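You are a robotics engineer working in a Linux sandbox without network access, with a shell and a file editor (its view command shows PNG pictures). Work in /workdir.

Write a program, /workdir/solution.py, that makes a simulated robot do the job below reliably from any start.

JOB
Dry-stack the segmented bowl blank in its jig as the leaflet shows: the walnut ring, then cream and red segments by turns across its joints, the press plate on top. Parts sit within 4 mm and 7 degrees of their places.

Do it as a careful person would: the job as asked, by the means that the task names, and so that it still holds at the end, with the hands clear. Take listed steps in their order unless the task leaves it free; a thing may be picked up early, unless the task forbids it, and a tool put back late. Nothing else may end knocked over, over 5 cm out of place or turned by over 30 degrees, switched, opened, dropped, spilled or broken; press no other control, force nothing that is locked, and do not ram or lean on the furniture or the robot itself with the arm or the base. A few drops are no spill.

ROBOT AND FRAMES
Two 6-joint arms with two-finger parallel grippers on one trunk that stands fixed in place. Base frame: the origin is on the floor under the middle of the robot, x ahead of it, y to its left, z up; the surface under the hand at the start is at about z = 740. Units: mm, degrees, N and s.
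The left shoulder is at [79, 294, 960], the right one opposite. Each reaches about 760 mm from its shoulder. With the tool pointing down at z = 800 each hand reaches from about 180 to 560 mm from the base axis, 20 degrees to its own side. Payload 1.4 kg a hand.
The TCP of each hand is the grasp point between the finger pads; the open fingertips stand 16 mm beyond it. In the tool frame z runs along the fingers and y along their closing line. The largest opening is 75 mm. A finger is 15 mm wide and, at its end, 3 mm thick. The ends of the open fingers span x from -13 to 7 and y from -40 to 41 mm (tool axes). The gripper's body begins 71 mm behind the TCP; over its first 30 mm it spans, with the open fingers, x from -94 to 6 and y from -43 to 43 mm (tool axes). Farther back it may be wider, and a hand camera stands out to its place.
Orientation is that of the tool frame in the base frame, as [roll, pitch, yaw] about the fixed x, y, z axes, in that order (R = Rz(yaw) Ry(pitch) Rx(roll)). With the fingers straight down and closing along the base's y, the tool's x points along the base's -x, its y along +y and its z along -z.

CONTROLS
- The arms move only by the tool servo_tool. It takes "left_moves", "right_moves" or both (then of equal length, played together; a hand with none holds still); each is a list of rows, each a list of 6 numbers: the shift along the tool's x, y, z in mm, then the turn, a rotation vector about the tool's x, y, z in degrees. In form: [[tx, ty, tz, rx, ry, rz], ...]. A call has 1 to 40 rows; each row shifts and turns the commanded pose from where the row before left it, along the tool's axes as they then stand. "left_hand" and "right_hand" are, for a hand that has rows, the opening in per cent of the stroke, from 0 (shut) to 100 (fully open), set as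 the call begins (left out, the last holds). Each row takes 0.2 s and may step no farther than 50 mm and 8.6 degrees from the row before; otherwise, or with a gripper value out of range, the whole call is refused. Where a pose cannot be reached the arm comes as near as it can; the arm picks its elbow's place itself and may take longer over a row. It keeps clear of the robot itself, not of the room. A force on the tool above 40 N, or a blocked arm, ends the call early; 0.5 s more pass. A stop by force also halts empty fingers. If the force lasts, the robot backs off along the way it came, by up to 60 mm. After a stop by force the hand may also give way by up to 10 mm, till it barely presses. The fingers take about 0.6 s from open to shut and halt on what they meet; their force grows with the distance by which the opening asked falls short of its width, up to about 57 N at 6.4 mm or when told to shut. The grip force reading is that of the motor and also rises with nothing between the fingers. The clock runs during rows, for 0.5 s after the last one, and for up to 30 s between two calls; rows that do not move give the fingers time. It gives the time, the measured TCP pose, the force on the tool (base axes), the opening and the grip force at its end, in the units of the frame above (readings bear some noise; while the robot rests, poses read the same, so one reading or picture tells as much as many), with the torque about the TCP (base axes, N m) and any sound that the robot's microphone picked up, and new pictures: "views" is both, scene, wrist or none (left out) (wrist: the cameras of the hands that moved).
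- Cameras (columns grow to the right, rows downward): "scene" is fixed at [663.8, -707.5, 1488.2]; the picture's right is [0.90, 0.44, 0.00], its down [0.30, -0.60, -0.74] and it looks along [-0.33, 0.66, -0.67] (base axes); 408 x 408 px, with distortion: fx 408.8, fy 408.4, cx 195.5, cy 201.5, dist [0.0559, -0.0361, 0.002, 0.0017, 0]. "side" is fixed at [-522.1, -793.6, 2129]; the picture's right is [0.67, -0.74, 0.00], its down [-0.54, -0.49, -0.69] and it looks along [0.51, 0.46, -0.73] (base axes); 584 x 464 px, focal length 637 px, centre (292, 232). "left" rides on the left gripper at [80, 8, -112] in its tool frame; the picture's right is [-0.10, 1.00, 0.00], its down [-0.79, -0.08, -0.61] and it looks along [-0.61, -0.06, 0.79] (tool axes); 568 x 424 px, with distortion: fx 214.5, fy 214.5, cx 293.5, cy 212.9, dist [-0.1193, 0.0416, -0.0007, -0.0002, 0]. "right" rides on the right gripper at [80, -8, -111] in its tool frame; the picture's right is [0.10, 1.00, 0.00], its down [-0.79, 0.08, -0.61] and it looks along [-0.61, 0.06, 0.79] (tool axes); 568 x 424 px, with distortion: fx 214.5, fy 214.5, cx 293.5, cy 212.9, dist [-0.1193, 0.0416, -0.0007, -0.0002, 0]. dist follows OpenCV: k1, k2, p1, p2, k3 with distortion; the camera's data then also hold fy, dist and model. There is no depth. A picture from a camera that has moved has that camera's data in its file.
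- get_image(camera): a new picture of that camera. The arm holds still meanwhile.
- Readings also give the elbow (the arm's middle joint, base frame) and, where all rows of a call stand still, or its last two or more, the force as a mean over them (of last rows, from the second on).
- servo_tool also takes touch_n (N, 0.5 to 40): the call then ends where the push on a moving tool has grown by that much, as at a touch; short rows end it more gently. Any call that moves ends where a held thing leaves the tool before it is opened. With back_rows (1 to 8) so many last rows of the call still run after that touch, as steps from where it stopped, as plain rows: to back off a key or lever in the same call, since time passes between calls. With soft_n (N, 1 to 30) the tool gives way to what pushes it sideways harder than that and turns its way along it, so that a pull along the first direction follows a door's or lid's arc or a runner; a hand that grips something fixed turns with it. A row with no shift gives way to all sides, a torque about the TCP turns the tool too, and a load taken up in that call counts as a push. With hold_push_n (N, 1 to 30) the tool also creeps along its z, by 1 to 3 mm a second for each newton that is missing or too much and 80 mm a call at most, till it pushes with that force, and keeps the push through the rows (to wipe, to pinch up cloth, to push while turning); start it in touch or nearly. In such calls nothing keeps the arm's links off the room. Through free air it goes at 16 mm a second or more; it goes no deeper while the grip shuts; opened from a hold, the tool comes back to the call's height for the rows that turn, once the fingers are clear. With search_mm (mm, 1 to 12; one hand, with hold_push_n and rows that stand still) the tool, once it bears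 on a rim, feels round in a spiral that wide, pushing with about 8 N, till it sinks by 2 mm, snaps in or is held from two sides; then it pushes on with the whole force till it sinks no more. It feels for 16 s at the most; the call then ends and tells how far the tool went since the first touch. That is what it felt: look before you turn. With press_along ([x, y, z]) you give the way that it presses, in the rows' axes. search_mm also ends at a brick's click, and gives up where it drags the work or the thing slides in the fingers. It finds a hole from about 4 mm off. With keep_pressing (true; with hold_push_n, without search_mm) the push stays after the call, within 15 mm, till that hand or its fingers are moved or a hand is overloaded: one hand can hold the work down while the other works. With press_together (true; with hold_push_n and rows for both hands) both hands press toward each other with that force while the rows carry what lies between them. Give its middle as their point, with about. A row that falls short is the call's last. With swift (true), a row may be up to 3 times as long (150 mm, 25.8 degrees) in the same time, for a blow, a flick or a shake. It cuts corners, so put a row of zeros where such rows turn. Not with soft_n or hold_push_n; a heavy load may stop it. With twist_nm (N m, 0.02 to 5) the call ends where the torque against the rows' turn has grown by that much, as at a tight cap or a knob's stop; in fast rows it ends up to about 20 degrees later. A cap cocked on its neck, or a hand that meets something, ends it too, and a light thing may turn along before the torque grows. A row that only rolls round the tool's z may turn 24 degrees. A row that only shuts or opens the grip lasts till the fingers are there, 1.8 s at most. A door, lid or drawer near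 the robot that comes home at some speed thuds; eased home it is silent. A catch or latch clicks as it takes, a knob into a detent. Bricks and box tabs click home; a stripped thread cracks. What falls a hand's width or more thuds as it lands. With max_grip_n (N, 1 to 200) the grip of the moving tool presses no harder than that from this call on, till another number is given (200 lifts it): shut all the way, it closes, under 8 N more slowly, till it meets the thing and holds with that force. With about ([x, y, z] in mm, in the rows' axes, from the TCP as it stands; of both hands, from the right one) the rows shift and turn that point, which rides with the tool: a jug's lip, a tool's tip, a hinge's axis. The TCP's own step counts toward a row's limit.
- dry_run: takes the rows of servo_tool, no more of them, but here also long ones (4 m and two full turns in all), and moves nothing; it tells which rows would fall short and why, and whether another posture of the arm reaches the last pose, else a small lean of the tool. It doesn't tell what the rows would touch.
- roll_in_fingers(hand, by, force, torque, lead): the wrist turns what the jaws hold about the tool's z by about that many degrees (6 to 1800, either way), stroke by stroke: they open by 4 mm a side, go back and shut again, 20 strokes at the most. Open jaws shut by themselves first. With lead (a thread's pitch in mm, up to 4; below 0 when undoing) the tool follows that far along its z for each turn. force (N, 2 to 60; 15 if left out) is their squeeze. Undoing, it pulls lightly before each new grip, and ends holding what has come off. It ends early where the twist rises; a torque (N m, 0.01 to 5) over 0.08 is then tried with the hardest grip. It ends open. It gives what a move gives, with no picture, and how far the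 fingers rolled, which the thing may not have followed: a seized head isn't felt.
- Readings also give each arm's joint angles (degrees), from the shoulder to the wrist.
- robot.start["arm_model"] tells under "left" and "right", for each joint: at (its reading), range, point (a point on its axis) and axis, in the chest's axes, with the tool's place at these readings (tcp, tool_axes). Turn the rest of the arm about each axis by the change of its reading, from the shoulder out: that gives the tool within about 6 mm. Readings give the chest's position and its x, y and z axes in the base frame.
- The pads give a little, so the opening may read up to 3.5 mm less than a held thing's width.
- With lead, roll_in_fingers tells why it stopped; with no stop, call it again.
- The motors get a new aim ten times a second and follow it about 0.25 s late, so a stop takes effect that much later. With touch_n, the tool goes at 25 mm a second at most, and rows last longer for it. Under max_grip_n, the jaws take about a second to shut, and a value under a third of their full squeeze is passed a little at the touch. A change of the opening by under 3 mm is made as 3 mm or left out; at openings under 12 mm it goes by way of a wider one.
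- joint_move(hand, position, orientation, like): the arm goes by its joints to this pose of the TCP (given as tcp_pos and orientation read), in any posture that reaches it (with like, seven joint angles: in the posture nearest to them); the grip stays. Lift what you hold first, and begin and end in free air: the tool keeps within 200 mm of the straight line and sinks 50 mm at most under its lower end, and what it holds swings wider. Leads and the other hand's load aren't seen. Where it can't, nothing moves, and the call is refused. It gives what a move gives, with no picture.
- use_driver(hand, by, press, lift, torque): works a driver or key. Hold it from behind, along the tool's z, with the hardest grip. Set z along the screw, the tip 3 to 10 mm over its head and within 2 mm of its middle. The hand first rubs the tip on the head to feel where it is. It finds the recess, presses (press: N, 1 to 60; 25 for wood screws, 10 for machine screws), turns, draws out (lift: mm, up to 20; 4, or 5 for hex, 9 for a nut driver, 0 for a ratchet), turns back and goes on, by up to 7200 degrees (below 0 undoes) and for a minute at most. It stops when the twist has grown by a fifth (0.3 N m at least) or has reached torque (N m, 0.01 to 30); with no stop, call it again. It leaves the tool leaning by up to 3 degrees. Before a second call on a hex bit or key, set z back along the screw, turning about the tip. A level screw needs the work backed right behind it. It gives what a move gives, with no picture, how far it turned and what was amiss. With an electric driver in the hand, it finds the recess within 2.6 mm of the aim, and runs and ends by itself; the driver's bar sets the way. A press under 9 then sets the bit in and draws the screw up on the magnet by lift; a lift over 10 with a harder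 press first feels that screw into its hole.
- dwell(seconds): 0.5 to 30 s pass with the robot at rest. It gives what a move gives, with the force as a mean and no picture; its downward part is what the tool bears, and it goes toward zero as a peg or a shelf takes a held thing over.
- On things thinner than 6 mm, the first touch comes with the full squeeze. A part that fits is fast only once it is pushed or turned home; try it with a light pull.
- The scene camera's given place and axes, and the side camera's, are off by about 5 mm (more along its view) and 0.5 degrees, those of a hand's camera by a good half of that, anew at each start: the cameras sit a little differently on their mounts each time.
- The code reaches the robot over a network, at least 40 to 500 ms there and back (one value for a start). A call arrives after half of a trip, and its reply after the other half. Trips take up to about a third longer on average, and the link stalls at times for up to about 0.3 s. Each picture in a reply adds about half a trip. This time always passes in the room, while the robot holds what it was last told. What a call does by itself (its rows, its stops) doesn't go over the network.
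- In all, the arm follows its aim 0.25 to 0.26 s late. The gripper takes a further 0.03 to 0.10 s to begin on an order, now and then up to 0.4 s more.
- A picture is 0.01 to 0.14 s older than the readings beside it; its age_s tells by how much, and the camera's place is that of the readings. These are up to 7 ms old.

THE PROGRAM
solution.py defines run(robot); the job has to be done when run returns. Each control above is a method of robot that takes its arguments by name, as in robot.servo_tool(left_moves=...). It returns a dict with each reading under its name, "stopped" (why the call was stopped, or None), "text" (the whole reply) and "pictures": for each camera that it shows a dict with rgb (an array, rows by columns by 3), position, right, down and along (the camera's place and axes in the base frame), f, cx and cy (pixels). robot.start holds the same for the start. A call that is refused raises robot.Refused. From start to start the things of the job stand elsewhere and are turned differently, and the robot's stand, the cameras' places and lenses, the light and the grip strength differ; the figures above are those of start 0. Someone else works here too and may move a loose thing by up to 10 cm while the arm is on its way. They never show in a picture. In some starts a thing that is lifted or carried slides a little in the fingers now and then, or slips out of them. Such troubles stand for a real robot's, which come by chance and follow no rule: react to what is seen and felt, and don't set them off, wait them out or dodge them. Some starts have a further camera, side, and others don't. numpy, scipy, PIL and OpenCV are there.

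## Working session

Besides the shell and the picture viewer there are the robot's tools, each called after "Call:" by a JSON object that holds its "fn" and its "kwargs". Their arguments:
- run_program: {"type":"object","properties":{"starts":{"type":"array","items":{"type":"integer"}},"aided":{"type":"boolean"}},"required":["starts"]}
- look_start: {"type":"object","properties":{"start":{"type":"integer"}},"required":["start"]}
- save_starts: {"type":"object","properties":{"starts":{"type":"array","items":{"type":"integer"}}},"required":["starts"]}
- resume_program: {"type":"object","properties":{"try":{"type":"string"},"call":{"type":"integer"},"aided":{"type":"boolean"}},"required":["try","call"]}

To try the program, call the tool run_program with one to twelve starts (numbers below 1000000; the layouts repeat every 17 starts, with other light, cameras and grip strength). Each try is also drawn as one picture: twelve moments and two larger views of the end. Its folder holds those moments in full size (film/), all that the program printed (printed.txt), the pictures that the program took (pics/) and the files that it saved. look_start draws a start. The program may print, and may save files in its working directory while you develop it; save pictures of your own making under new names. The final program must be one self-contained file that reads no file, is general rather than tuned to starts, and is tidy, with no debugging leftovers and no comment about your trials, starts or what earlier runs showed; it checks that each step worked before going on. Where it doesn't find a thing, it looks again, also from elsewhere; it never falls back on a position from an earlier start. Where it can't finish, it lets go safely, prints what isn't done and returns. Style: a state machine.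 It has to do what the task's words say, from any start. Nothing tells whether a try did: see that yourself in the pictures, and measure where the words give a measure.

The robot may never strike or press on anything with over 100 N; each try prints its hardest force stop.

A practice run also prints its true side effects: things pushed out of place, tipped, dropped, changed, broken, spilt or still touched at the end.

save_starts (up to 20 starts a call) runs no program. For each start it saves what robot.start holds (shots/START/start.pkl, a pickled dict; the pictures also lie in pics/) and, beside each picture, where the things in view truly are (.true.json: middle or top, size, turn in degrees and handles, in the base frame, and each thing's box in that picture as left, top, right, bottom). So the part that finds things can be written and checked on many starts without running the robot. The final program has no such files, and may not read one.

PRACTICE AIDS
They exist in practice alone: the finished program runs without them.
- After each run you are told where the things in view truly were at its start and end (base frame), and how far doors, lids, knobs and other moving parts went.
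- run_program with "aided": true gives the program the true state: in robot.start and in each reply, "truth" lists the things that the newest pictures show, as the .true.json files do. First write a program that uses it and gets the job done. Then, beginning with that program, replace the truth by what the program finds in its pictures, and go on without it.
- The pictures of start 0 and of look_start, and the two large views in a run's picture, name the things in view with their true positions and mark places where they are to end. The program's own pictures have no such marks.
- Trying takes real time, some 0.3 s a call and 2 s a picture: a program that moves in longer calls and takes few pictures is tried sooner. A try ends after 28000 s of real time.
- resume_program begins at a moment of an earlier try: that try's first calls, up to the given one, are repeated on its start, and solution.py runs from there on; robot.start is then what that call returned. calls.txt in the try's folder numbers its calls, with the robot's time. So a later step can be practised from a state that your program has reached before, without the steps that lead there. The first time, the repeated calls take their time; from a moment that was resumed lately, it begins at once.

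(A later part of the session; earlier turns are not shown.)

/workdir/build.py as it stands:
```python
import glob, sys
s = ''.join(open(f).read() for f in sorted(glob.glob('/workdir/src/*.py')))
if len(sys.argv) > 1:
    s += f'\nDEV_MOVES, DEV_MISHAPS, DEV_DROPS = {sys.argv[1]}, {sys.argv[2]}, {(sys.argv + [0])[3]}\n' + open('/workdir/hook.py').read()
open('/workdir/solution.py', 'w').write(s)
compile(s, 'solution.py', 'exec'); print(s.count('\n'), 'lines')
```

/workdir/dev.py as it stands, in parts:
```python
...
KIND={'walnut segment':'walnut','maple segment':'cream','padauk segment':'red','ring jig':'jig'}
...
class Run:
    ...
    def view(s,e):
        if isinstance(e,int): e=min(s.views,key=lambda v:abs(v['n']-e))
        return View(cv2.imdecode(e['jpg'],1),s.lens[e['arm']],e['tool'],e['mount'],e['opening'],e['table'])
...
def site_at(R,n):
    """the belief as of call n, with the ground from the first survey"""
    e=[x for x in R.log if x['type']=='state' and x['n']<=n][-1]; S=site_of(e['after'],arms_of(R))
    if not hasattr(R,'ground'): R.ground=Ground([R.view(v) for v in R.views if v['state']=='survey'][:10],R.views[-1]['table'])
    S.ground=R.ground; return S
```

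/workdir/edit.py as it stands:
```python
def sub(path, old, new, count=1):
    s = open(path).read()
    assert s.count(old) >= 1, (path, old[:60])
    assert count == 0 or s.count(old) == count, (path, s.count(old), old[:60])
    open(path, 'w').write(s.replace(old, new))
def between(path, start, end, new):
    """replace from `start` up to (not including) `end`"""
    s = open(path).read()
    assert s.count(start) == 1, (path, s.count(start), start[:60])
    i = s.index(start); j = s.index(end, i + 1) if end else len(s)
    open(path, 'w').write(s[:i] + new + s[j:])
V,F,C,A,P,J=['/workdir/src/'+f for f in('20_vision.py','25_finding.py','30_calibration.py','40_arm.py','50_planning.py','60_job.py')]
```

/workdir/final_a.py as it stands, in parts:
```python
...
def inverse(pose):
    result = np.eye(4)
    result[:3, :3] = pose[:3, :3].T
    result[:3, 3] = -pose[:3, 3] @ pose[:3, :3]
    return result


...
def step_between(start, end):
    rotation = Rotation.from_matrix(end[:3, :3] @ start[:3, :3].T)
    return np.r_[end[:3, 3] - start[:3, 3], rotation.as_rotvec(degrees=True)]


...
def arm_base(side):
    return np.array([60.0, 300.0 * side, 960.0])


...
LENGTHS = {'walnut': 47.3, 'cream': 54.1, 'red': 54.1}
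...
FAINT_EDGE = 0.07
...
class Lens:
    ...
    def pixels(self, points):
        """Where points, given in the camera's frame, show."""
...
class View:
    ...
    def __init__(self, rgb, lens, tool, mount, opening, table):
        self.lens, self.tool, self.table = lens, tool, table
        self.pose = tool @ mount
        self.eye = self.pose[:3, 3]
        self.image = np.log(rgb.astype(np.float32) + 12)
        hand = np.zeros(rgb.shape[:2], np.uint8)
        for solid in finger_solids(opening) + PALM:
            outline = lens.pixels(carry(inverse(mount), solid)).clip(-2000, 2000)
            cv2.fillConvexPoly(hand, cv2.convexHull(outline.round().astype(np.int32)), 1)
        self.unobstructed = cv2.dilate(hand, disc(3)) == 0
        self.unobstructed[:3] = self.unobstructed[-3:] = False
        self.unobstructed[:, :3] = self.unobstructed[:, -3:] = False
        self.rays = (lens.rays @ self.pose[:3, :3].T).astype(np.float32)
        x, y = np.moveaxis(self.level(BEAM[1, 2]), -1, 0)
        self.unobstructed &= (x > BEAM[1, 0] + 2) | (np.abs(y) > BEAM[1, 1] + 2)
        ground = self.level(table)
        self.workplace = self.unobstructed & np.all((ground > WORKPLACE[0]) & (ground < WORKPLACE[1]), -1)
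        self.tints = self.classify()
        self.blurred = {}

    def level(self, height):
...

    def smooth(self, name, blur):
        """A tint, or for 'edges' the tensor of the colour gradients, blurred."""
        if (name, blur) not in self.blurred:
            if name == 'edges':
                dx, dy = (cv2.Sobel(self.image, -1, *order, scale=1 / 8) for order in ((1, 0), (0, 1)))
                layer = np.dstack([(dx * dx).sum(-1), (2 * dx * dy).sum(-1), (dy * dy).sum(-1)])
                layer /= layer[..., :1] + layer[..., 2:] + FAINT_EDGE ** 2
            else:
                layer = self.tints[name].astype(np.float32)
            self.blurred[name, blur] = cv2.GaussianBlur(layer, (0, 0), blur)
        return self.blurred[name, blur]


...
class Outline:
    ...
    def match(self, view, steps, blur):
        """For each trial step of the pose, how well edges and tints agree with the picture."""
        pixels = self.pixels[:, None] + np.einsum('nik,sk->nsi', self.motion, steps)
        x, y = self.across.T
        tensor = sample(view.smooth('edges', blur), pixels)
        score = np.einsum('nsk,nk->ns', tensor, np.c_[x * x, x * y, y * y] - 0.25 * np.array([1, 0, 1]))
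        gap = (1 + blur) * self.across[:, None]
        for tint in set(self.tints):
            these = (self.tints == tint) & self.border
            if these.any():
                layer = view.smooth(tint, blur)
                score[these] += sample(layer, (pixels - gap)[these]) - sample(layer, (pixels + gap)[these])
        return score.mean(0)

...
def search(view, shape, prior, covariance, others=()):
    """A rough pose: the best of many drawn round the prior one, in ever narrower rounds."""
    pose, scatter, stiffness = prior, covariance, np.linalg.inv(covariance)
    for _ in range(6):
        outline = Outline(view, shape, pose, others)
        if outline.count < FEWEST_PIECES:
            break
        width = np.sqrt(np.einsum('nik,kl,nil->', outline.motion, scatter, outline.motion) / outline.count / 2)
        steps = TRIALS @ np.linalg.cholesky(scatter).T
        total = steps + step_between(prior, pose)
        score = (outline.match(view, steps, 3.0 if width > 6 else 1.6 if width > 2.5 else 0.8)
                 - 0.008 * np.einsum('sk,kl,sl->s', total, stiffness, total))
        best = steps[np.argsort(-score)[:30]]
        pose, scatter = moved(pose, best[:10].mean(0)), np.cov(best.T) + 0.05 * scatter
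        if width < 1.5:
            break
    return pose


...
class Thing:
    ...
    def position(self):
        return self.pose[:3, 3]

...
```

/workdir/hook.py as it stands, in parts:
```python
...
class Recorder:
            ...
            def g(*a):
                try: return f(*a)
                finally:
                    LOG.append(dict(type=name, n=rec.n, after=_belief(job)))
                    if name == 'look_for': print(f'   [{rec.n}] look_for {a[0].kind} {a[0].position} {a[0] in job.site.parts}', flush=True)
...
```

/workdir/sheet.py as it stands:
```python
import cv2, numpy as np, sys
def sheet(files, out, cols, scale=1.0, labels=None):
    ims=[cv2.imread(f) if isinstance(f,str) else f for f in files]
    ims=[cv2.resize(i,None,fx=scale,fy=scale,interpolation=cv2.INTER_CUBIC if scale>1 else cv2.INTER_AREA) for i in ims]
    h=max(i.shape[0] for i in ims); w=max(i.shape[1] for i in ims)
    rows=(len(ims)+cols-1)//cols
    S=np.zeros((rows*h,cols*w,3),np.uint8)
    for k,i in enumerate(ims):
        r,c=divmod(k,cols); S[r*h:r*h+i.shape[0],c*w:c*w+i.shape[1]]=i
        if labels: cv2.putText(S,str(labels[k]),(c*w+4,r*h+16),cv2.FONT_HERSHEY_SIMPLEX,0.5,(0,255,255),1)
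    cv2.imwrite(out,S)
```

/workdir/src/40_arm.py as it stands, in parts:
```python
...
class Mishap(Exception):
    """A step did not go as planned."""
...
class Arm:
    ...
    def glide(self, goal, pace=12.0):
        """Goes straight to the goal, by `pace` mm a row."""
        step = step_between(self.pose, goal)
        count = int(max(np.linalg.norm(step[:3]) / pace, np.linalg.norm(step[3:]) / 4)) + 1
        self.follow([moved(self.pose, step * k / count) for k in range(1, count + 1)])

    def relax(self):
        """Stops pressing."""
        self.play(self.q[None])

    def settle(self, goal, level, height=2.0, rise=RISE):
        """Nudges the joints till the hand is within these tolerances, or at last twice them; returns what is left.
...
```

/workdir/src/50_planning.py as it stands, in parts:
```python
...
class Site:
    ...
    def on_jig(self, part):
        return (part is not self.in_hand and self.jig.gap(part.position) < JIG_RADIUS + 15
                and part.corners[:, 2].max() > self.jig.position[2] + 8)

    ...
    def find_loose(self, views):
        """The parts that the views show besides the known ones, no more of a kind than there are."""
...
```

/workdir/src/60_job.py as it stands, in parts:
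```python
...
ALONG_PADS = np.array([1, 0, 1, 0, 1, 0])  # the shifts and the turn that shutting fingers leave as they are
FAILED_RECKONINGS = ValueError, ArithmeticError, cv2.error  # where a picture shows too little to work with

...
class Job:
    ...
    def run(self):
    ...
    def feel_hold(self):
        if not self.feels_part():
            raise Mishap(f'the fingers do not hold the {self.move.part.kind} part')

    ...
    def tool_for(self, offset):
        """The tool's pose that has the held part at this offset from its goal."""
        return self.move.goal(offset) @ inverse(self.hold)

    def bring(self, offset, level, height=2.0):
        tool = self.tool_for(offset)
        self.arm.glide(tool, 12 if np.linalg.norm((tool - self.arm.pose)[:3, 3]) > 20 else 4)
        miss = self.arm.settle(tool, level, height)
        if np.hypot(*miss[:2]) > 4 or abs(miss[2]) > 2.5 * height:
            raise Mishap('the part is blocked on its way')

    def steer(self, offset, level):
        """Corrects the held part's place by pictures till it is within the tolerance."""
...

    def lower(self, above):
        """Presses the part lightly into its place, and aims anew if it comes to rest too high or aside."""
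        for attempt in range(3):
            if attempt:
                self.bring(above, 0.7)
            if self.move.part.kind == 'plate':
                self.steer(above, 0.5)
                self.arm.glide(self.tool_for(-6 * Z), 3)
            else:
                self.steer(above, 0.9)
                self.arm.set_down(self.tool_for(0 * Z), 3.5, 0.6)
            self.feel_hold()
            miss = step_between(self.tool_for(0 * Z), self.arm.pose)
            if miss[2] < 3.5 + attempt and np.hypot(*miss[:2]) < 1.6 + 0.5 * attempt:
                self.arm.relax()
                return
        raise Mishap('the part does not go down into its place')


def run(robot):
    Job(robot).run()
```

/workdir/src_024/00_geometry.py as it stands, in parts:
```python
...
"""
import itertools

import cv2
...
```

```bash
cd /workdir && ls -la runs/026_start103 runs/026_start113 runs/026_start114; tail -5 runs/026_start103/printed.txt 2>/dev/null| cut -c1-200; sed 's/  */ /g' runs/026_start107/printed.txt | grep -v '^ *$' | sed -n '/\[767\]/,$p' | cut -c1-130;  sed 's/  */ /g' runs/026_start111/printed.txt | grep -v '^ *$' | grep -E "plan|verify|look_for|gauged" | cut -c1-120 | head -80
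```

```text
runs/026_start103:
total 136
drwxr-xr-x   4 agent agent   4096 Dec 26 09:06 .
drwxr-xr-x 100 agent agent   4096 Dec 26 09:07 ..
drwxr-xr-x   2 agent agent  12288 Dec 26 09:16 .link
drwxr-xr-x   2 agent agent   4096 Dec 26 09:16 pics
-rw-r--r--   1 agent agent    517 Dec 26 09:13 printed.txt
-rw-r--r--   1 agent agent 108598 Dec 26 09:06 solution.py

runs/026_start113:
total 128
drwxr-xr-x   4 agent agent   4096 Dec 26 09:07 .
drwxr-xr-x 100 agent agent   4096 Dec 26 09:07 ..
drwxr-xr-x   2 agent agent   4096 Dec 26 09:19 .link
drwxr-xr-x   2 agent agent   4096 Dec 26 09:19 pics
-rw-r--r--   1 agent agent    178 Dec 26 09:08 printed.txt
-rw-r--r--   1 agent agent 108598 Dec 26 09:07 solution.py

runs/026_start114:
total 148
drwxr-xr-x   4 agent agent   4096 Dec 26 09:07 .
drwxr-xr-x 100 agent agent   4096 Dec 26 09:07 ..
drwxr-xr-x   2 agent agent  20480 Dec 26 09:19 .link
drwxr-xr-x   2 agent agent   4096 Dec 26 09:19 pics
-rw-r--r--   1 agent agent   1554 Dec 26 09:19 printed.txt
-rw-r--r--   1 agent agent 108598 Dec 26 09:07 solution.py
[53 141s 79c] plan walnut [339.3 390.3 758.9] tilt 0 left cost 1.2 lean 0 -> jig [-32.5  32.5   9. ]
   [66] DROPPED walnut at [361.2 119.9 840.5] jig [400.6  98.  766.7]
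carry: test drop
[67 202s 80c] recover 
[74 216s 86c] verify walnut worst None
 [767] DROPPED red at [383.1 130. 837.4] jig [431.9 123.3 766.4]
carry: test drop
[768 1868s 521c] recover 
[776 1893s 530c] verify red worst [1.8 0.4 0.7 0.6]
[801 1967s 542c] survey [('walnut', 8), ('cream', 4), ('red', 4), ('plate', 1)] merit 0.76
[801 1967s 542c] plan red [307.3 163.7 749.1] tilt 0 left cost 2.0 lean 10 -> jig [-49.4 20.5 27. ]
 [814] DROPPED red at [318. 161.5 839.2] jig [429.6 123.2 765.4]
carry: test drop
[815 2018s 543c] recover 
[822 2040s 552c] verify red worst [1.6 0.5 0.8 0.6]
[847 2113s 563c] survey [('walnut', 8), ('cream', 4), ('red', 4), ('plate', 1)] merit 0.76
[847 2113s 569c] plan red [ 543.8 -214.1 758.1] tilt 0 right cost 2.8 lean 10 -> spot [337. 28. 749.1]
[860 2165s 570c] set_aside 
[864 2172s 570c] plan red [337.8 27.6 748.9] tilt 0 left cost 1.9 lean 10 -> jig [-49.4 20.5 27. ]
[904 2258s 574c] inspect miss [ 0. -0.2 0.1 0. ]
[912 2284s 582c] verify red worst [2.1 1. 0.7 0.6]
[912 2284s 589c] plan red [301.4 192.1 751. ] tilt 90 left cost 0.6 lean 90 -> spot [358. 16. 758.1]
[916 2313s 596c] plan red [303.5 191.5 752.4] tilt 88 left cost 0.5 lean 90 -> spot [358. 16. 758.2]
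[929 2355s 597c] set_aside 
[933 2362s 598c] plan red [356.2 22.2 747. ] tilt 0 left cost 2.1 lean 0 -> jig [ 49.4 -20.5 27. ]
[970 2438s 601c] inspect miss [-0.7 -0. 0. -0.2]
[978 2464s 609c] verify plate worst [2.2 0.5 0.6 0.6]
[978 2464s 610c] plan plate [500.7 451.7 749.1] tilt 0 left cost 0.4 lean 0 -> jig [ 0. 0. 36.]
grip: the left arm was stopped: stopped in row 7 (left hand): the held thing left the tool; the commanded pose is now the measured
[988 2498s 610c] recover 
[996 2524s 619c] verify plate worst [2.1 0.5 0.6 0.6]
[1021 2595s 624c] survey [('walnut', 8), ('cream', 4), ('red', 4), ('plate', 1)] merit 0.76
[1021 2595s 625c] plan plate [498.4 452.7 749.1] tilt 0 left cost 0.4 lean 0 -> jig [ 0. 0. 36.]
[1046 2659s 627c] fit_plate 
[1050 2666s 627c] inspect miss [-0. -0. -1.6 -0.1]
[1057 2684s 635c] verify None worst [2.1 1.3 0.6 0.6]
The blank is stacked and the press plate is on.
[1058 2700s 635c] finish 
[55 162s 87c] plan walnut [285.2 356.3 757.6] tilt 0 left cost 1.2 lean 0 -> jig [-32.5 -32.5 9. ]
[75 244s 94c] verify walnut worst None
[100 313s 146c] plan walnut [281.8 127.4 775.1] tilt 16 left cost 1.9 lean 10 -> jig [-32.5 -32.5 9. ]
[105 356s 147c] plan walnut [282.6 127.3 772.3] tilt 2 left cost 2.6 lean 10 -> jig [45.9 0. 9. ]
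[142 425s 150c] plan walnut [213.3 507.5 757.6] tilt 0 left cost 1.2 lean 0 -> jig [32.5 32.5 9. ]
[175 490s 153c] plan walnut [286.1 446.6 757.6] tilt 0 left cost 1.2 lean 0 -> jig [ 0. 45.9 9. ]
[210 559s 156c] plan walnut [335.7 399.6 750.1] tilt 1 left cost 2.9 lean 0 -> jig [-32.5 32.5 9. ]
[250 652s 217c] plan walnut [226.3 447.8 750.8] tilt 1 left cost 3.3 lean 0 -> jig [-45.9 0. 9. ]
[265 705s 225c] verify walnut worst [1.2 0.3 0.3 1.3]
[290 789s 295c] plan walnut [272.9 493.7 751. ] tilt 0 left cost 2.7 lean 0 -> jig [-45.9 0. 9. ]
[327 902s 299c] plan walnut [394.3 400.9 757.6] tilt 0 left cost 1.2 lean 0 -> jig [-32.5 -32.5 9. ]
[361 984s 302c] plan walnut [294.1 558.3 757.6] tilt 0 left cost 1.2 lean 0 -> jig [ 0. -45.9 9. ]
[396 1069s 310c] plan walnut [190. 365.1 757.6] tilt 0 left cost 7.1 lean 20 -> spot [247. 244. 748.6]
 [402] look_for walnut [193.1 365.5 756.6] True
[416 1131s 312c] plan walnut [248.8 242.6 748.8] tilt 0 left cost 1.2 lean 0 -> jig [ 32.5 -32.5 9. ]
[437 1199s 320c] verify walnut worst [0.9 0.2 0.3 1.2]
[462 1297s 397c] plan walnut [267.6 284.7 748.6] tilt 0 left cost 1.9 lean 0 -> jig [ 32.5 -32.5 9. ]
[504 1433s 407c] verify cream worst [0.9 0.1 0.2 0.9]
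[504 1433s 407c] plan cream [304.3 -56.6 757.6] tilt 0 left cost 0.3 lean 0 -> jig [-49.4 -20.5 27. ]
[537 1524s 411c] plan cream [433.7 -33.8 757.6] tilt 0 left cost 0.5 lean 0 -> jig [-20.5 49.4 27. ]
[573 1607s 415c] plan cream [368.9 -53. 757.6] tilt 0 left cost 0.6 lean 0 -> jig [ 20.5 -49.4 27. ]
[606 1687s 422c] plan cream [ 199.8 -112.1 757.6] tilt 0 right cost 0.5 lean 10 -> spot [247. -44. 757.6]
 [613] look_for cream [ 199.5 -114.1 757.4] True
[627 1755s 423c] plan cream [241.1 -42.1 757.1] tilt 1 left cost 0.7 lean 10 -> jig [49.4 20.5 27. ]
[670 1868s 434c] verify red worst [1.1 0.2 0.4 1.5]
[670 1868s 435c] plan red [ 364.8 -153.8 757.6] tilt 0 right cost 0.4 lean 0 -> jig [-20.5 -49.4 27. ]
[704 1965s 444c] plan red [ 313.9 -192.2 757.6] tilt 0 right cost 0.5 lean 0 -> spot [316. -41. 757.6]
[724 2039s 454c] verify red worst [0.9 0.3 0.6 1.5]
[749 2122s 477c] plan red [319.5 -45.6 757.6] tilt 0 left cost 0.3 lean 0 -> jig [ 49.4 -20.5 27. ]
[783 2233s 485c] plan red [ 442.3 -185.6 757.6] tilt 0 right cost 0.8 lean 0 -> spot [337. -41. 757.6]
[807 2314s 495c] verify red worst [1.2 0.2 0.5 1.5]
[832 2401s 516c] plan red [339.8 -43. 757.6] tilt 0 left cost 0.4 lean 0 -> jig [20.5 49.4 27. ]
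[869 2510s 521c] plan red [ 186.3 -204.2 750.2] tilt 22 right cost 3.7 lean 32 -> spot [247. -44. 757.6]
 [876] look_for red [ 184.2 -200.7 753.9] True
[890 2573s 527c] plan red [242.1 -40.4 755.9] tilt 0 right cost 1.6 lean 0 -> spot [247. -44. 757.6]
[907 2626s 528c] plan red [247.9 -42.9 757. ] tilt 0 left cost 1.3 lean 0 -> jig [-49.4 20.5 27. ]
[951 2743s 540c] verify cream worst [2.6 0.9 0.9 1.5]
[951 2743s 540c] plan cream [320.3 195. 793.5] tilt 0 left cost 1.2 lean 0 -> jig [-20.5 49.4 27. ]
[993 2850s 553c] verify cream worst [3.6 0.5 0.6 1.5]
[993 2850s 559c] plan red [277.9 176.7 793.3] tilt 0 left cost 1.0 lean 10 -> spot [334. -41. 757.6]
[1011 2919s 565c] plan red [358.3 177.6 792.5] tilt 0 left cost 1.2 lean 0 -> spot [259. -44. 757.6]
[1028 2968s 566c] plan cream [262.3 138.4 792. ] tilt 0 left cost 1.3 lean 10 -> jig [-49.4 -20.5 27. ]
[1072 3069s 578c] verify cream worst [3.3 0.2 0.5 1.5]
[1072 3069s 583c] plan cream [374.3 139.9 792.9] tilt 0 left cost 0.6 lean 10 -> spot [418. 49. 748.6]
[1090 3139s 588c] plan red [281.4 100. 792.5] tilt 0 left cost 1.5 lean 10 -> spot [ 247. -119. 757.6]
[1107 3191s 590c] plan cream [418.5 49.4 749. ] tilt 0 left cost 1.7 lean 10 -> jig [49.4 20.5 27. ]
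[1148 3304s 601c] verify cream worst [3.2 0.1 0.4 1.5]
[1148 3304s 601c] plan cream [321.2 85.8 793. ] tilt 0 left cost 1.9 lean 0 -> jig [ 20.5 -49.4 27. ]
[1189 3410s 612c] verify red worst [1.8 0.2 0.4 1.5]
[1189 3410s 613c] plan red [259.6 -45. 757.6] tilt 0 left cost 1.8 lean 0 -> jig [20.5 49.4 27. ]
[1223 3497s 616c] plan red [335.3 -43.2 758. ] tilt 0 left cost 1.3 lean 10 -> jig [-49.4 20.5 27. ]
[1260 3578s 620c] plan red [ 245.8 -120.5 757.8] tilt 0 left cost 0.8 lean 0 -> jig [-20.5 -49.4 27. ]
[1303 3684s 632c] verify cream worst [2.5 0.5 0.7 1.5]
[1303 3684s 632c] plan cream [320.8 87.1 793.3] tilt 0 left cost 1.8 lean 0 -> jig [ 20.5 -49.4 27. ]
[1345 3797s 644c] verify plate worst [2.1 0.6 0.5 1.8]
[1345 3797s 645c] plan plate [403. 490.8 741.6] tilt 0 left cost 0.1 lean 0 -> jig [-0. 0. 36.]
[1374 3892s 654c] verify None worst [2.1 1. 0.5 1.8]
```

```bash
cd /workdir && python an1.py 026_start111 930 946 | cut -c1-170; python an1.py 026_start111 962 982 | cut -c1-170; python an1.py 026_start111 1283 1296 | cut -c1-170
```

```text
   take_ [-0.  13.   2.3  0.2  0.1 -0.1] true [-0.6 13.   2.5  0.5] q [ 21.   5. 141.  27.  89.  66.]
931 fit_s 6 [-0.6  1.8  5.8 -0.1 -0.   0.1] dq [ 1.2  1.1 -2.3  0.9  0.   1.4] Fz 1 
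932 fit_s 2 [ 0.6  2.9  4.3  0.3 -0.4 -0. ] dq [ 0.   0.3  0.  -0.1  0.5 -0.1] Fz 0 
933 fit_s 2 [ 0.1  0.1  4.4 -0.5 -0.   0.2] dq [-0.2 -0.   0.1 -0.7 -0.7  0.1] Fz 0 
   take_ [-0.3 -0.1  5.1 -0.4 -0.2  0.1] true [-1.2 -0.5  5.5  0.5] q [ 22.   6. 139.  28.  89.  68.]
935 fit_s 2 [ 1.  -2.9  2.3 -0.8 -0.5  0. ] dq [ 0.1  0.7  0.  -1.2  0.1 -0. ] Fz -1 
936 fit_s 2 [ 1.6 -4.5  4.8 -1.3 -0.6 -0.1] dq [-0.  -0.6 -0.1  0.2 -0.  -0.1] Fz 0 
937 fit_s 2 [ 1.  -2.9  3.9 -0.9 -0.4 -0.3] dq [-0.   0.3  0.   0.2 -0.1 -0.2] Fz -2 
938 fit_s 5 [-0.6 -0.4 -0.7  0.1  0.1 -0.2] dq [ 0.1  1.3  0.  -0.2 -0.1  0.1] Fz 7 
939 fit_s 1 [-0.3 -1.   0.4  0.1  0.1 -0.2] dq [-0.  -0.1 -0.2  0.3 -0.  -0. ] Fz 1 
940 relea 3 [ 0.3 -1.1  0.7 -0.   0.1 -0.1] dq [-0.2 -0.1  0.  -0.  -0.  -0.1] Fz 0 
941 relea 8 [ 0.3 -2.  28.9 -0.2 -0.  -0.2] dq [ 0.1 -4.7 -3.   7.5  0.   0. ] Fz 0 
942 inspe 5 [280.5 175.1 846. ] dq [ 0.1 -2.  -1.8  3.2  0.1 -0.1] Fz 0 
943 inspe 8 [315.7 142.4 875.9] dq [  3.8   8.2 -16.7   9.2  -0.3  -5.7] Fz 1 
945 verif 3 [315.7 142.5 875.8] dq [-0. -0.  0. -0. -0. -0.] Fz 0 
946 verif 38 [314.9 141.3 880.4] dq [  18.7  -14.3   15.4  -16.1    3.3 -128.9] Fz 0 
962 carry 0 [-2.   1.9 43.6  0.2  0.5 -0.1] dq [-0.1 -0.   0.1 -0.1 -0.1 -0. ] Fz 0 
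   take_ [-1.8  1.6 42.4  0.2  0.4  0.1] true [-3.5  1.5 43.5  0.5] q [ 21.  11. 123.  40.  89.  21.]
964 fit_s 5 [ 0.2 12.4 22.1  0.1 -0.   0.3] dq [-2.2  1.9  3.1 -5.3  0.  -2. ] Fz -1 
965 fit_s 7 [-0.1 12.5  7.8  0.1  0.1  0.3] dq [-0.   2.1  1.4 -3.4 -0.  -0. ] Fz -1 
966 fit_s 2 [ 6.6  9.9  7.2 -0.5 -1.5  0.2] dq [ 0.  -0.1  0.  -1.6 -0.  -0. ] Fz -1 
967 fit_s 5 [ 1.2 11.4 -2.6  0.3  0.9  0.1] dq [ 0.   2.7 -0.4  0.2 -0.  -0.1] Fz 8 
   take_ [ 1.6 11.2 -1.4 -0.1  0.3  0.1] true [ 0.4 11.5  0.5  0.5] q [ 18.  17. 127.  30.  89.  19.]
   touch [ 0.6 11.3  0.  -0.1  0.3  0.1] true [ 0.4 11.5  0.5  0.5] q [ 18.  17. 127.  30.  89.  19.]
969 fit_s 5 [ 1.  11.1  4.7  0.  -0.  -0.1] dq [ 0.2 -0.9 -0.2  0.9  0.2  0.1] Fz -1 
970 fit_s 2 [ 0.  11.8  4.5  0.3  0.2 -0.2] dq [ 0.1  0.1 -0.   0.2  0.2 -0. ] Fz -2 
   take_ [ 0.4 12.5  3.1  0.3  0.2 -0.1] true [-0.6 12.5  3.5  0.5] q [ 19.  17. 127.  31.  89.  19.]
972 fit_s 6 [ 2.5  2.2  6.  -0.1 -0.3  0.1] dq [ 1.6  0.  -1.   0.3 -0.2  1.8] Fz 0 
973 fit_s 2 [0.2 3.6 6.  0.1 0.2 0.1] dq [-0.1  0.   0.1  0.4 -0.  -0.1] Fz -1 
974 fit_s 2 [-0.8 -2.2  6.3  0.  -0.1 -0.7] dq [ 1.3 -0.1 -0.  -0.2  0.1  0.5] Fz 0 
975 fit_s 2 [-0.3 -0.8  6.1  0.8 -0.4 -0.9] dq [ 0.2  0.   0.  -0.   0.9  0. ] Fz -1 
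976 fit_s 2 [ 0.4  0.7  5.8  0.2 -0.1 -0.2] dq [-0.8  0.1 -0.  -0.  -0.7 -0.1] Fz -1 
   take_ [ 0.1  0.4  6.9  1.   0.2 -0.2] true [-0.5  0.5  6.5  0.5] q [ 21.  17. 126.  31.  89.  21.]
978 fit_s 4 [-1.   0.   3.7 -0.   0.1  0. ] dq [-0.4 -0.1  1.  -1.4 -0.9 -0.2] Fz -1 
979 fit_s 2 [ 2.3 -1.1  3.3 -0.1 -0.7 -0.1] dq [ 0.1 -0.  -0.  -0.7  0.2 -0. ] Fz 0 
980 fit_s 5 [ 0.4 -0.7 -0.2  0.2  0.1 -0.2] dq [ 0.1  1.  -0.2  0.  -0.  -0. ] Fz 6 
981 fit_s 1 [ 0.6 -0.3  0.9  0.2  0.1 -0.1] dq [-0.1 -0.2 -0.1  0.3  0.   0. ] Fz 0 
982 relea 3 [ 1.6 -0.9  0.9  0.1  0.  -0.1] dq [-0.   0.1 -0.1 -0.1 -0.1 -0. ] Fz 1 
   take_ [ 0.3 11.8  1.8  0.1 -0.5  0.1] true [-1.3 12.3  2.5  0.5] q [ 47.  22. 120.  32.  88.   2.]
1284 fit_s 6 [ 0.3  3.7  3.4  0.1 -0.3  0. ] dq [-1.4 -0.5  0.2  0.   0.  -1.5] Fz -1 
1285 fit_s 2 [ 0.2 -1.5  3.3 -0.3 -0.3  0.5] dq [-0.8  0.  -0.  -0.   0.4 -0.3] Fz -1 
1286 fit_s 2 [ 0.1 -0.5  3.2  0.5 -0.2  0.5] dq [-0.2 -0.1  0.1 -0.1 -0.7 -0.2] Fz -1 
   take_ [-0.2 -0.5  4.   0.4 -0.2  0.6] true [-1.2 -0.5  4.5  1.5] q [ 44.  21. 120.  32.  88.   0.]
1288 fit_s 2 [-3.  -0.3  3.6  0.4  0.5  0.6] dq [ 0.  -0.   0.1 -0.7  0.   0. ] Fz -1 
1289 fit_s 2 [-2.2  0.   3.6  0.5  0.3  0.4] dq [ 0.   0.1 -0.   0.2 -0.1 -0.2] Fz 0 
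1290 fit_s 5 [ 0.4  0.2 -0.8  0.6 -0.5  0.4] dq [-0.   0.9  0.2 -0.2 -0.1 -0. ] Fz 5 
1291 fit_s 1 [-0.2 -0.4  0.2  0.5 -0.5  0.4] dq [-0.  -0.  -0.2  0.3  0.1 -0. ] Fz 1 
1292 relea 3 [-0.4 -0.4  0.3  0.5 -0.5  0.4] dq [ 0.  0. -0.  0.  0.  0.] Fz 0 
1293 relea 8 [-1.6 -0.4 27.3  0.5 -0.4  0.5] dq [-0.1 -3.5 -2.6  5.9  0.   0. ] Fz -1 
1294 inspe 5 [280.1 103.4 844.5] dq [ 0.1 -1.8 -1.6  3.1 -0.  -0. ] Fz -1 
1295 inspe 7 [316.  142.  874.2] dq [-10.7  -1.8  -5.    7.2   0.9   2. ] Fz -1 
```

```bash
cd /workdir && cat > nbr0.py <<'E'
from dev import *
# how far the neighbours in the same ring truly move, by phase of a placing
def pos(e,z): return [np.array(t['centre'],float) for t in e['truth'] if KIND.get(t['name']) in LENGTHS and abs(t['centre'][2]-z)<1.6]
def shifts(a,b,goal):
    out=[]
    for p in pos(a,goal[2]):
        if 25<np.hypot(*(p-goal)[:2])<52:
            q=min(pos(b,goal[2]),key=lambda q:np.linalg.norm(q-p),default=None)
            if q is not None and np.linalg.norm(q-p)<10: out.append(np.hypot(*(q-p)[:2]))
    return out
res={}
for name in sys.argv[1:]:
    try: R=Run(name)
    except Exception: continue
    S=[e for e in R.log if e['type']=='state']
    for k,e in enumerate(S[:-2]):
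        if e['name']!='fit_segment' or S[k+1]['name']!='release': continue
        a,b=S[k-1]['n'],e['n']; V=[v for v in R.views if a<v['n']<=b and v['truth']]; I=next((v for v in R.views if v['n']>b and v['truth']),None)
        if not V or not I: continue
        goal=e['after']['goal']; g=goal[:3,3].copy(); upper=g[2]>785; g[2]=793 if upper else 775
        out=[v for v in V if (inverse(goal)@v['tool']@v['before']['hold'])[1,3]>7]
        if not out or out[-1] is V[-1]: continue
        near=np.hypot(*(g-arm_base(R.cal[V[0]['arm']].side))[:2])<370
        for ph,(x,y) in dict(slide=(out[-1],V[-1]),lower=(V[-1],I)).items():
            res.setdefault((name[:3]>='024',upper,near,ph),[]).extend(shifts(x,y,g))
for k in sorted(res):
    v=np.array(res[k]); print('new' if k[0] else 'old','upper' if k[1] else 'lower','near' if k[2] else 'far ',k[3],len(v),'mean %.2f  >1.5: %.2f  >2.5: %.2f'%(v.mean(),(v>1.5).mean(),(v>2.5).mean()))
E
python nbr0.py $(ls runs | grep -E '^0(18|20|21|24|25|26)_')
```

```text
old lower far  lower 165 mean 0.19  >1.5: 0.02  >2.5: 0.00
old lower far  slide 165 mean 0.94  >1.5: 0.23  >2.5: 0.04
old lower near lower 30 mean 0.23  >1.5: 0.03  >2.5: 0.00
old lower near slide 30 mean 0.94  >1.5: 0.23  >2.5: 0.17
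old upper far  lower 233 mean 0.19  >1.5: 0.01  >2.5: 0.00
old upper far  slide 233 mean 0.54  >1.5: 0.09  >2.5: 0.03
old upper near lower 20 mean 0.10  >1.5: 0.00  >2.5: 0.00
old upper near slide 20 mean 0.49  >1.5: 0.15  >2.5: 0.05
new lower far  lower 123 mean 0.42  >1.5: 0.03  >2.5: 0.00
new lower far  slide 122 mean 0.59  >1.5: 0.09  >2.5: 0.01
new lower near lower 44 mean 0.38  >1.5: 0.05  >2.5: 0.00
new lower near slide 44 mean 0.48  >1.5: 0.11  >2.5: 0.07
new upper far  lower 151 mean 0.44  >1.5: 0.08  >2.5: 0.04
new upper far  slide 151 mean 0.32  >1.5: 0.06  >2.5: 0.01
new upper near lower 44 mean 0.44  >1.5: 0.07  >2.5: 0.02
new upper near slide 44 mean 0.20  >1.5: 0.02  >2.5: 0.02
```

```bash
cd /workdir && cat > mem0.py <<'E'
from dev import *
import resource
R=Run('026_start102')
E=[v for v in R.views if v['state']=='survey' and 128<v['n']<=178]
S=site_at(R,128); S.parts=[p for p in S.parts if S.on_jig(p)]
for v in R.views:
    if not any(v is e for e in E): v['jpg']=None
m0=resource.getrusage(0).ru_maxrss/1e3
V=[R.view(e) for e in E]; print(len(V),'views',m0,resource.getrusage(0).ru_maxrss/1e3)
print({k:str(v.dtype) for k,v in V[0].tints.items()})
t=time.time(); L=S.find_loose(V); print(len(L),time.time()-t,resource.getrusage(0).ru_maxrss/1e3, [len(v.blurred) for v in V])
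print(sorted((p.kind,round(p.merit,2),p.position.round().tolist()) for p in L))
E
python mem0.py
```

```text
20 views 1144.188 1144.188
{'fence': 'float32', 'white': 'float32', 'tray': 'float32', 'walnut': 'float32', 'red': 'float32', 'cream': 'float32', 'plate': 'float32', 'table': 'float32', 'plain': 'float32'}
16 163.98336172103882 1144.188 [14, 13, 11, 10, 13, 13, 12, 11, 12, 13, 13, 12, 14, 10, 12, 10, 13, 9, 13, 13]
[('cream', np.float64(0.93), [314.0, -213.0, 758.0]), ('cream', np.float64(0.93), [473.0, -159.0, 758.0]), ('cream', np.float64(0.93), [538.0, -158.0, 758.0]), ('cream', np.float64(0.94), [405.0, -184.0, 758.0]), ('plate', np.float64(1.0), [558.0, 444.0, 749.0]), ('red', np.float64(0.97), [533.0, -291.0, 758.0]), ('red', np.float64(0.98), [309.0, -304.0, 758.0]), ('red', np.float64(1.0), [392.0, -358.0, 749.0]), ('red', np.float64(1.0), [474.0, -261.0, 758.0]), ('walnut', np.float64(0.97), [318.0, 265.0, 758.0]), ('walnut', np.float64(0.97), [384.0, 514.0, 758.0]), ('walnut', np.float64(0.98), [445.0, 303.0, 758.0]), ('walnut', np.float64(0.98), [519.0, 282.0, 758.0]), ('walnut', np.float64(0.99), [332.0, 391.0, 758.0]), ('walnut', np.float64(0.99), [441.0, 38.0, 774.0]), ('walnut', np.float64(1.0), [394.0, 305.0, 758.0])]
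```

```bash
cd /workdir && cp -r src src_026 && python - <<'E'
from edit import *
sub('/workdir/src/00_geometry.py',"import itertools\n","import functools\nimport itertools\n")
sub(V,"        self.blurred = {}\n","")
between(V,"    def smooth(self, name, blur):","\n\n# -----",'''    @functools.lru_cache(maxsize=48)
    def smooth(self, name, blur):
        """A tint, or for 'edges' the tensor of the colour gradients, blurred."""
        if name != 'edges':
            return cv2.GaussianBlur(self.tints[name], (0, 0), blur)
        dx, dy = (cv2.Sobel(self.image, -1, *order, scale=1 / 8) for order in ((1, 0), (0, 1)))
        tensor = np.dstack([(dx * dx).sum(-1), (2 * dx * dy).sum(-1), (dy * dy).sum(-1)])
        return cv2.GaussianBlur(tensor / (tensor[..., :1] + tensor[..., 2:] + FAINT_EDGE ** 2), (0, 0), blur)
''')
E
sed -i 's/resource.getrusage(0).ru_maxrss\/1e3/rss()/g; s/, \[len(v.blurred) for v in V\]//; s/^import resource/def rss(): return int(open("\/proc\/self\/statm").read().split()[1])*4096\/\/10**6/' mem0.py && sed -i 's/^t=time.time(); L=S.find_loose(V)/import cProfile,pstats; pr=cProfile.Profile(); pr.enable(); t=time.time(); L=S.find_loose(V); pr.disable(); pstats.Stats(pr).sort_stats("tottime").print_stats(12)/' mem0.py && python mem0.py | cut -c1-150
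```

```text
20 views 339 503
{'fence': 'float32', 'white': 'float32', 'tray': 'float32', 'walnut': 'float32', 'red': 'float32', 'cream': 'float32', 'plate': 'float32', 'table': 'f
         32699095 function calls (32652291 primitive calls) in 154.824 seconds

   Ordered by: internal time
   List reduced from 268 to 12 due to restriction <12>

   ncalls  tottime  percall  cumtime  percall filename:lineno(function)
   128271   41.527    0.000   41.527    0.000 {built-in method numpy._core._multiarray_umath.c_einsum}
  1610244   13.035    0.000   13.035    0.000 {method 'reduce' of 'numpy.ufunc' objects}
    64156   10.266    0.000   13.885    0.000 <string>:200(hides)
     9850    9.934    0.001   60.343    0.006 <string>:448(match)
   177788    7.907    0.000   12.914    0.000 <string>:312(pixels)
    52586    7.281    0.000    7.281    0.000 {remap}
    32301    5.015    0.000   42.569    0.001 <string>:416(__init__)
    22416    4.089    0.000   10.161    0.000 <string>:462(offsets)
    65565    3.664    0.000   10.968    0.000 <string>:59(step_between)
    10653    2.132    0.000    2.132    0.000 {dilate}
     4503    1.918    0.000   49.007    0.011 <string>:509(refine)


16 154.82656455039978 620
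[('cream', np.float64(0.93), [314.0, -213.0, 758.0]), ('cream', np.float64(0.93), [473.0, -159.0, 758.0]), ('cream', np.float64(0.93), [538.0, -158.0,
```

```bash
cd /workdir && python - <<'E'
from edit import *
sub(V,"pixels = self.pixels[:, None] + np.einsum('nik,sk->nsi', self.motion, steps)","pixels = self.pixels[:, None] + steps @ self.motion.transpose(0, 2, 1)")
sub(V,"score = np.einsum('nsk,nk->ns', tensor, np.c_[x * x, x * y, y * y] - 0.25 * np.array([1, 0, 1]))","score = (tensor @ np.c_[x * x - 0.25, x * y, y * y - 0.25][..., None])[..., 0]")
sub(V,"- 0.008 * np.einsum('sk,kl,sl->s', total, stiffness, total))","- 0.008 * np.sum(total @ stiffness * total, axis=1))")
between(J,"    def lower(self, above):","\n\ndef run(robot)",'''    def lower(self, above):
        """Takes the part down to just over its seat, and aims anew if it is held up on the way."""
        for attempt in range(3):
            if attempt:
                self.bring(above, 0.7)
            if self.move.part.kind == 'plate':
                self.steer(above, 0.5)
                self.arm.glide(self.tool_for(-6 * Z), 3)
                self.arm.relax()
            else:
                self.steer(above, 0.9)
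                if np.linalg.norm((self.tool_for(HAIR) - self.arm.pose)[:3, 3]) > 3.5:
                    self.arm.glide(self.tool_for(HAIR), 3)
                self.arm.settle(self.tool_for(HAIR), 0.6, 1.4)
            self.feel_hold()
            miss = step_between(self.tool_for(0 * Z), self.arm.pose)
            if miss[2] < 4 + 0.5 * attempt and np.hypot(*miss[:2]) < 1.6 + 0.5 * attempt:
                return
        raise Mishap('the part does not go down into its place')
''')
sub(J,"FAILED_RECKONINGS =","HAIR = 1.8 * Z  # a segment is let go this far over its seat, where the soft arm would skid if it pressed\nFAILED_RECKONINGS =")
E
python mem0.py | cut -c1-150 | tail -18; grep -n "def release" -A6 src/60_job.py
```

```text
   ncalls  tottime  percall  cumtime  percall filename:lineno(function)
  1620094   13.351    0.000   13.351    0.000 {method 'reduce' of 'numpy.ufunc' objects}
     9850   13.046    0.001   24.349    0.002 <string>:448(match)
    64156   10.335    0.000   14.038    0.000 <string>:200(hides)
   177788    7.979    0.000   12.894    0.000 <string>:312(pixels)
    52586    7.286    0.000    7.286    0.000 {remap}
    32301    4.975    0.000   42.520    0.001 <string>:416(__init__)
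    22416    4.151    0.000   10.360    0.000 <string>:462(offsets)
    65565    3.689    0.000   11.035    0.000 <string>:59(step_between)
    10653    2.164    0.000    2.164    0.000 {dilate}
     4503    1.926    0.000   49.374    0.011 <string>:509(refine)


16 118.4487874507904 620
[('cream', np.float64(0.93), [314.0, -213.0, 758.0]), ('cream', np.float64(0.93), [473.0, -159.0, 758.0]), ('cream', np.float64(0.93), [538.0, -158.0,
204:    def release(self):
205-        self.move.part.pose = self.arm.pose @ self.hold
206-        self.hold = self.site.in_hand = None
207-        self.open_and_leave()
208-        return self.inspect
209-
210-    def inspect(self):
```

```bash
cd /workdir && python build.py 55 14 0
```

```text
2222 lines
```

Call:
{"fn": "run_program", "kwargs": {"starts": [103,113,114,111,117,105,115,106], "aided": true}}

```text
start 103: the simulator could not run this start; take another

start 113: the simulator could not run this start; take another

start 114: the simulator could not run this start; take another

start 111: the simulator could not run this start; take another

start 117: the simulator could not run this start; take another

start 105: the simulator could not run this start; take another

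start 115: the simulator could not run this start; take another

start 106: the simulator could not run this start; take another
```

```bash
cd /workdir; df -h /workdir /tmp | cat; du -sh runs; for r in 103 113 114 111; do ls -la runs/027_start$r; tail -n 3 runs/027_start$r/printed.txt | cut -c1-200; ls runs/027_start$r/.link | wc -l; done; free -m; ps aux --sort=-rss | head -5 | cut -c1-150
```

```text
Filesystem      Size  Used Avail Use% Mounted on
/dev/vda        252G   12G   70G  15% /
/dev/vda        252G   12G   70G  15% /
11G	runs
total 172
drwxr-xr-x   4 agent agent   4096 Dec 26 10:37 .
drwxr-xr-x 108 agent agent   4096 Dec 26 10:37 ..
drwxr-xr-x   2 agent agent  36864 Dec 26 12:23 .link
drwxr-xr-x   2 agent agent  12288 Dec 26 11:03 pics
-rw-r--r--   1 agent agent   3865 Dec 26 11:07 printed.txt
-rw-r--r--   1 agent agent 108683 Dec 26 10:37 solution.py
[786 1525s 156c] plan plate [486.8 457.3 750.1] tilt 0 left cost 0.3 lean 0 -> jig [ 0. -0. 36.]
[808 1583s 168c] fit_plate 
[812 1596s 196c] inspect miss [ 0.2 -0.3 -0.8 -0.3]
1630
total 152
drwxr-xr-x   4 agent agent   4096 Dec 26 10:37 .
drwxr-xr-x 108 agent agent   4096 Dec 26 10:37 ..
drwxr-xr-x   2 agent agent  20480 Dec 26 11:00 .link
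drwxr-xr-x   2 agent agent  12288 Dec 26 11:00 pics
-rw-r--r--   1 agent agent   1692 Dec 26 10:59 printed.txt
-rw-r--r--   1 agent agent 108683 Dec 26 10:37 solution.py
[384 938s 489c] inspect miss [-0.6  0.8 -0.  -0.2]
[384 938s 489c] plan walnut [335.  596.5 753.7] tilt 26 left cost 2.7 lean 0 -> jig [45.9  0.   9. ]
[415 1000s 491c] inspect miss [-0.2 -0.2 -0.3  0.6]
847
total 176
drwxr-xr-x   4 agent agent   4096 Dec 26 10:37 .
drwxr-xr-x 108 agent agent   4096 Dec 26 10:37 ..
drwxr-xr-x   2 agent agent  36864 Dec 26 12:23 .link
drwxr-xr-x   2 agent agent  16384 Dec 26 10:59 pics
-rw-r--r--   1 agent agent   3989 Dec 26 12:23 printed.txt
-rw-r--r--   1 agent agent 108683 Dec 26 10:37 solution.py
[748 1406s 163c] verify plate worst [1.3 0.4 0.7 1.2]
[773 1461s 1011c] survey [('walnut', 8), ('cream', 4), ('red', 4), ('plate', 1)] merit 0.86
[773 1461s 1011c] plan plate [342.4 429.6 749.3] tilt 0 left cost 0.1 lean 0 -> jig [ 0.  0. 36.]
1550
total 172
drwxr-xr-x   4 agent agent   4096 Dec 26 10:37 .
drwxr-xr-x 108 agent agent   4096 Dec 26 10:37 ..
drwxr-xr-x   2 agent agent  36864 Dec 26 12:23 .link
drwxr-xr-x   2 agent agent  12288 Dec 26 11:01 pics
-rw-r--r--   1 agent agent   3504 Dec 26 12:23 printed.txt
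-rw-r--r--   1 agent agent 108683 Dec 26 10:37 solution.py
   [662] look_for red [ 184.2 -200.9  754.9] True
[672 1516s 140c] set_aside 
[676 1526s 783c] plan red [238.9 -35.8 756.7] tilt 0 right cost 0.9 lean 10 -> spot [247.  -44.  757.4]
1356
               total        used        free      shared  buff/cache   available
Mem:            3984         354        3641          13         226        3630
Swap:              0           0           0
USER       PID %CPU %MEM    VSZ   RSS TTY      STAT START   TIME COMMAND
root         1  0.8  0.3  67564 14684 ?        S<Ll Dec25   6:52 /process_api --firecracker-init --addr 0.0.0.0:2024 --max-ws-buffer-size 32768 --bloc
agent     4419  0.0  0.1   7112  4240 ?        R    12:25   0:00 ps aux --sort=-rss
agent     4421  0.0  0.0   7696  3304 ?        S    12:25   0:00 cut -c1-150
```

```bash
cd /workdir && diff -r src_026 src; cat build.py
```

```text
diff -r src_026/00_geometry.py src/00_geometry.py
7a8
> import functools
diff -r src_026/20_vision.py src/20_vision.py
70d69
<         self.blurred = {}
121a121
>     @functools.lru_cache(maxsize=48)
124,132c124,128
<         if (name, blur) not in self.blurred:
<             if name == 'edges':
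<                 dx, dy = (cv2.Sobel(self.image, -1, *order, scale=1 / 8) for order in ((1, 0), (0, 1)))
<                 layer = np.dstack([(dx * dx).sum(-1), (2 * dx * dy).sum(-1), (dy * dy).sum(-1)])
<                 layer /= layer[..., :1] + layer[..., 2:] + FAINT_EDGE ** 2
<             else:
<                 layer = self.tints[name].astype(np.float32)
<             self.blurred[name, blur] = cv2.GaussianBlur(layer, (0, 0), blur)
<         return self.blurred[name, blur]
---
>         if name != 'edges':
>             return cv2.GaussianBlur(self.tints[name], (0, 0), blur)
>         dx, dy = (cv2.Sobel(self.image, -1, *order, scale=1 / 8) for order in ((1, 0), (0, 1)))
>         tensor = np.dstack([(dx * dx).sum(-1), (2 * dx * dy).sum(-1), (dy * dy).sum(-1)])
>         return cv2.GaussianBlur(tensor / (tensor[..., :1] + tensor[..., 2:] + FAINT_EDGE ** 2), (0, 0), blur)
174c170
<         pixels = self.pixels[:, None] + np.einsum('nik,sk->nsi', self.motion, steps)
---
>         pixels = self.pixels[:, None] + steps @ self.motion.transpose(0, 2, 1)
177c173
<         score = np.einsum('nsk,nk->ns', tensor, np.c_[x * x, x * y, y * y] - 0.25 * np.array([1, 0, 1]))
---
>         score = (tensor @ np.c_[x * x - 0.25, x * y, y * y - 0.25][..., None])[..., 0]
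225c221
<                  - 0.008 * np.einsum('sk,kl,sl->s', total, stiffness, total))
---
>                  - 0.008 * np.sum(total @ stiffness * total, axis=1))
diff -r src_026/60_job.py src/60_job.py
5a6
> HAIR = 1.8 * Z  # a segment is let go this far over its seat, where the soft arm would skid if it pressed
407c408
<         """Presses the part lightly into its place, and aims anew if it comes to rest too high or aside."""
---
>         """Takes the part down to just over its seat, and aims anew if it is held up on the way."""
413a415
>                 self.arm.relax()
416c418,420
<                 self.arm.set_down(self.tool_for(0 * Z), 3.5, 0.6)
---
>                 if np.linalg.norm((self.tool_for(HAIR) - self.arm.pose)[:3, 3]) > 3.5:
>                     self.arm.glide(self.tool_for(HAIR), 3)
>                 self.arm.settle(self.tool_for(HAIR), 0.6, 1.4)
419,420c423
<             if miss[2] < 3.5 + attempt and np.hypot(*miss[:2]) < 1.6 + 0.5 * attempt:
<                 self.arm.relax()
---
>             if miss[2] < 4 + 0.5 * attempt and np.hypot(*miss[:2]) < 1.6 + 0.5 * attempt:
import glob, sys
s = ''.join(open(f).read() for f in sorted(glob.glob('/workdir/src/*.py')))
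if len(sys.argv) > 1:
    s += f'\nDEV_MOVES, DEV_MISHAPS, DEV_DROPS = {sys.argv[1]}, {sys.argv[2]}, {(sys.argv + [0])[3]}\n' + open('/workdir/hook.py').read()
open('/workdir/solution.py', 'w').write(s)
compile(s, 'solution.py', 'exec'); print(s.count('\n'), 'lines')
```

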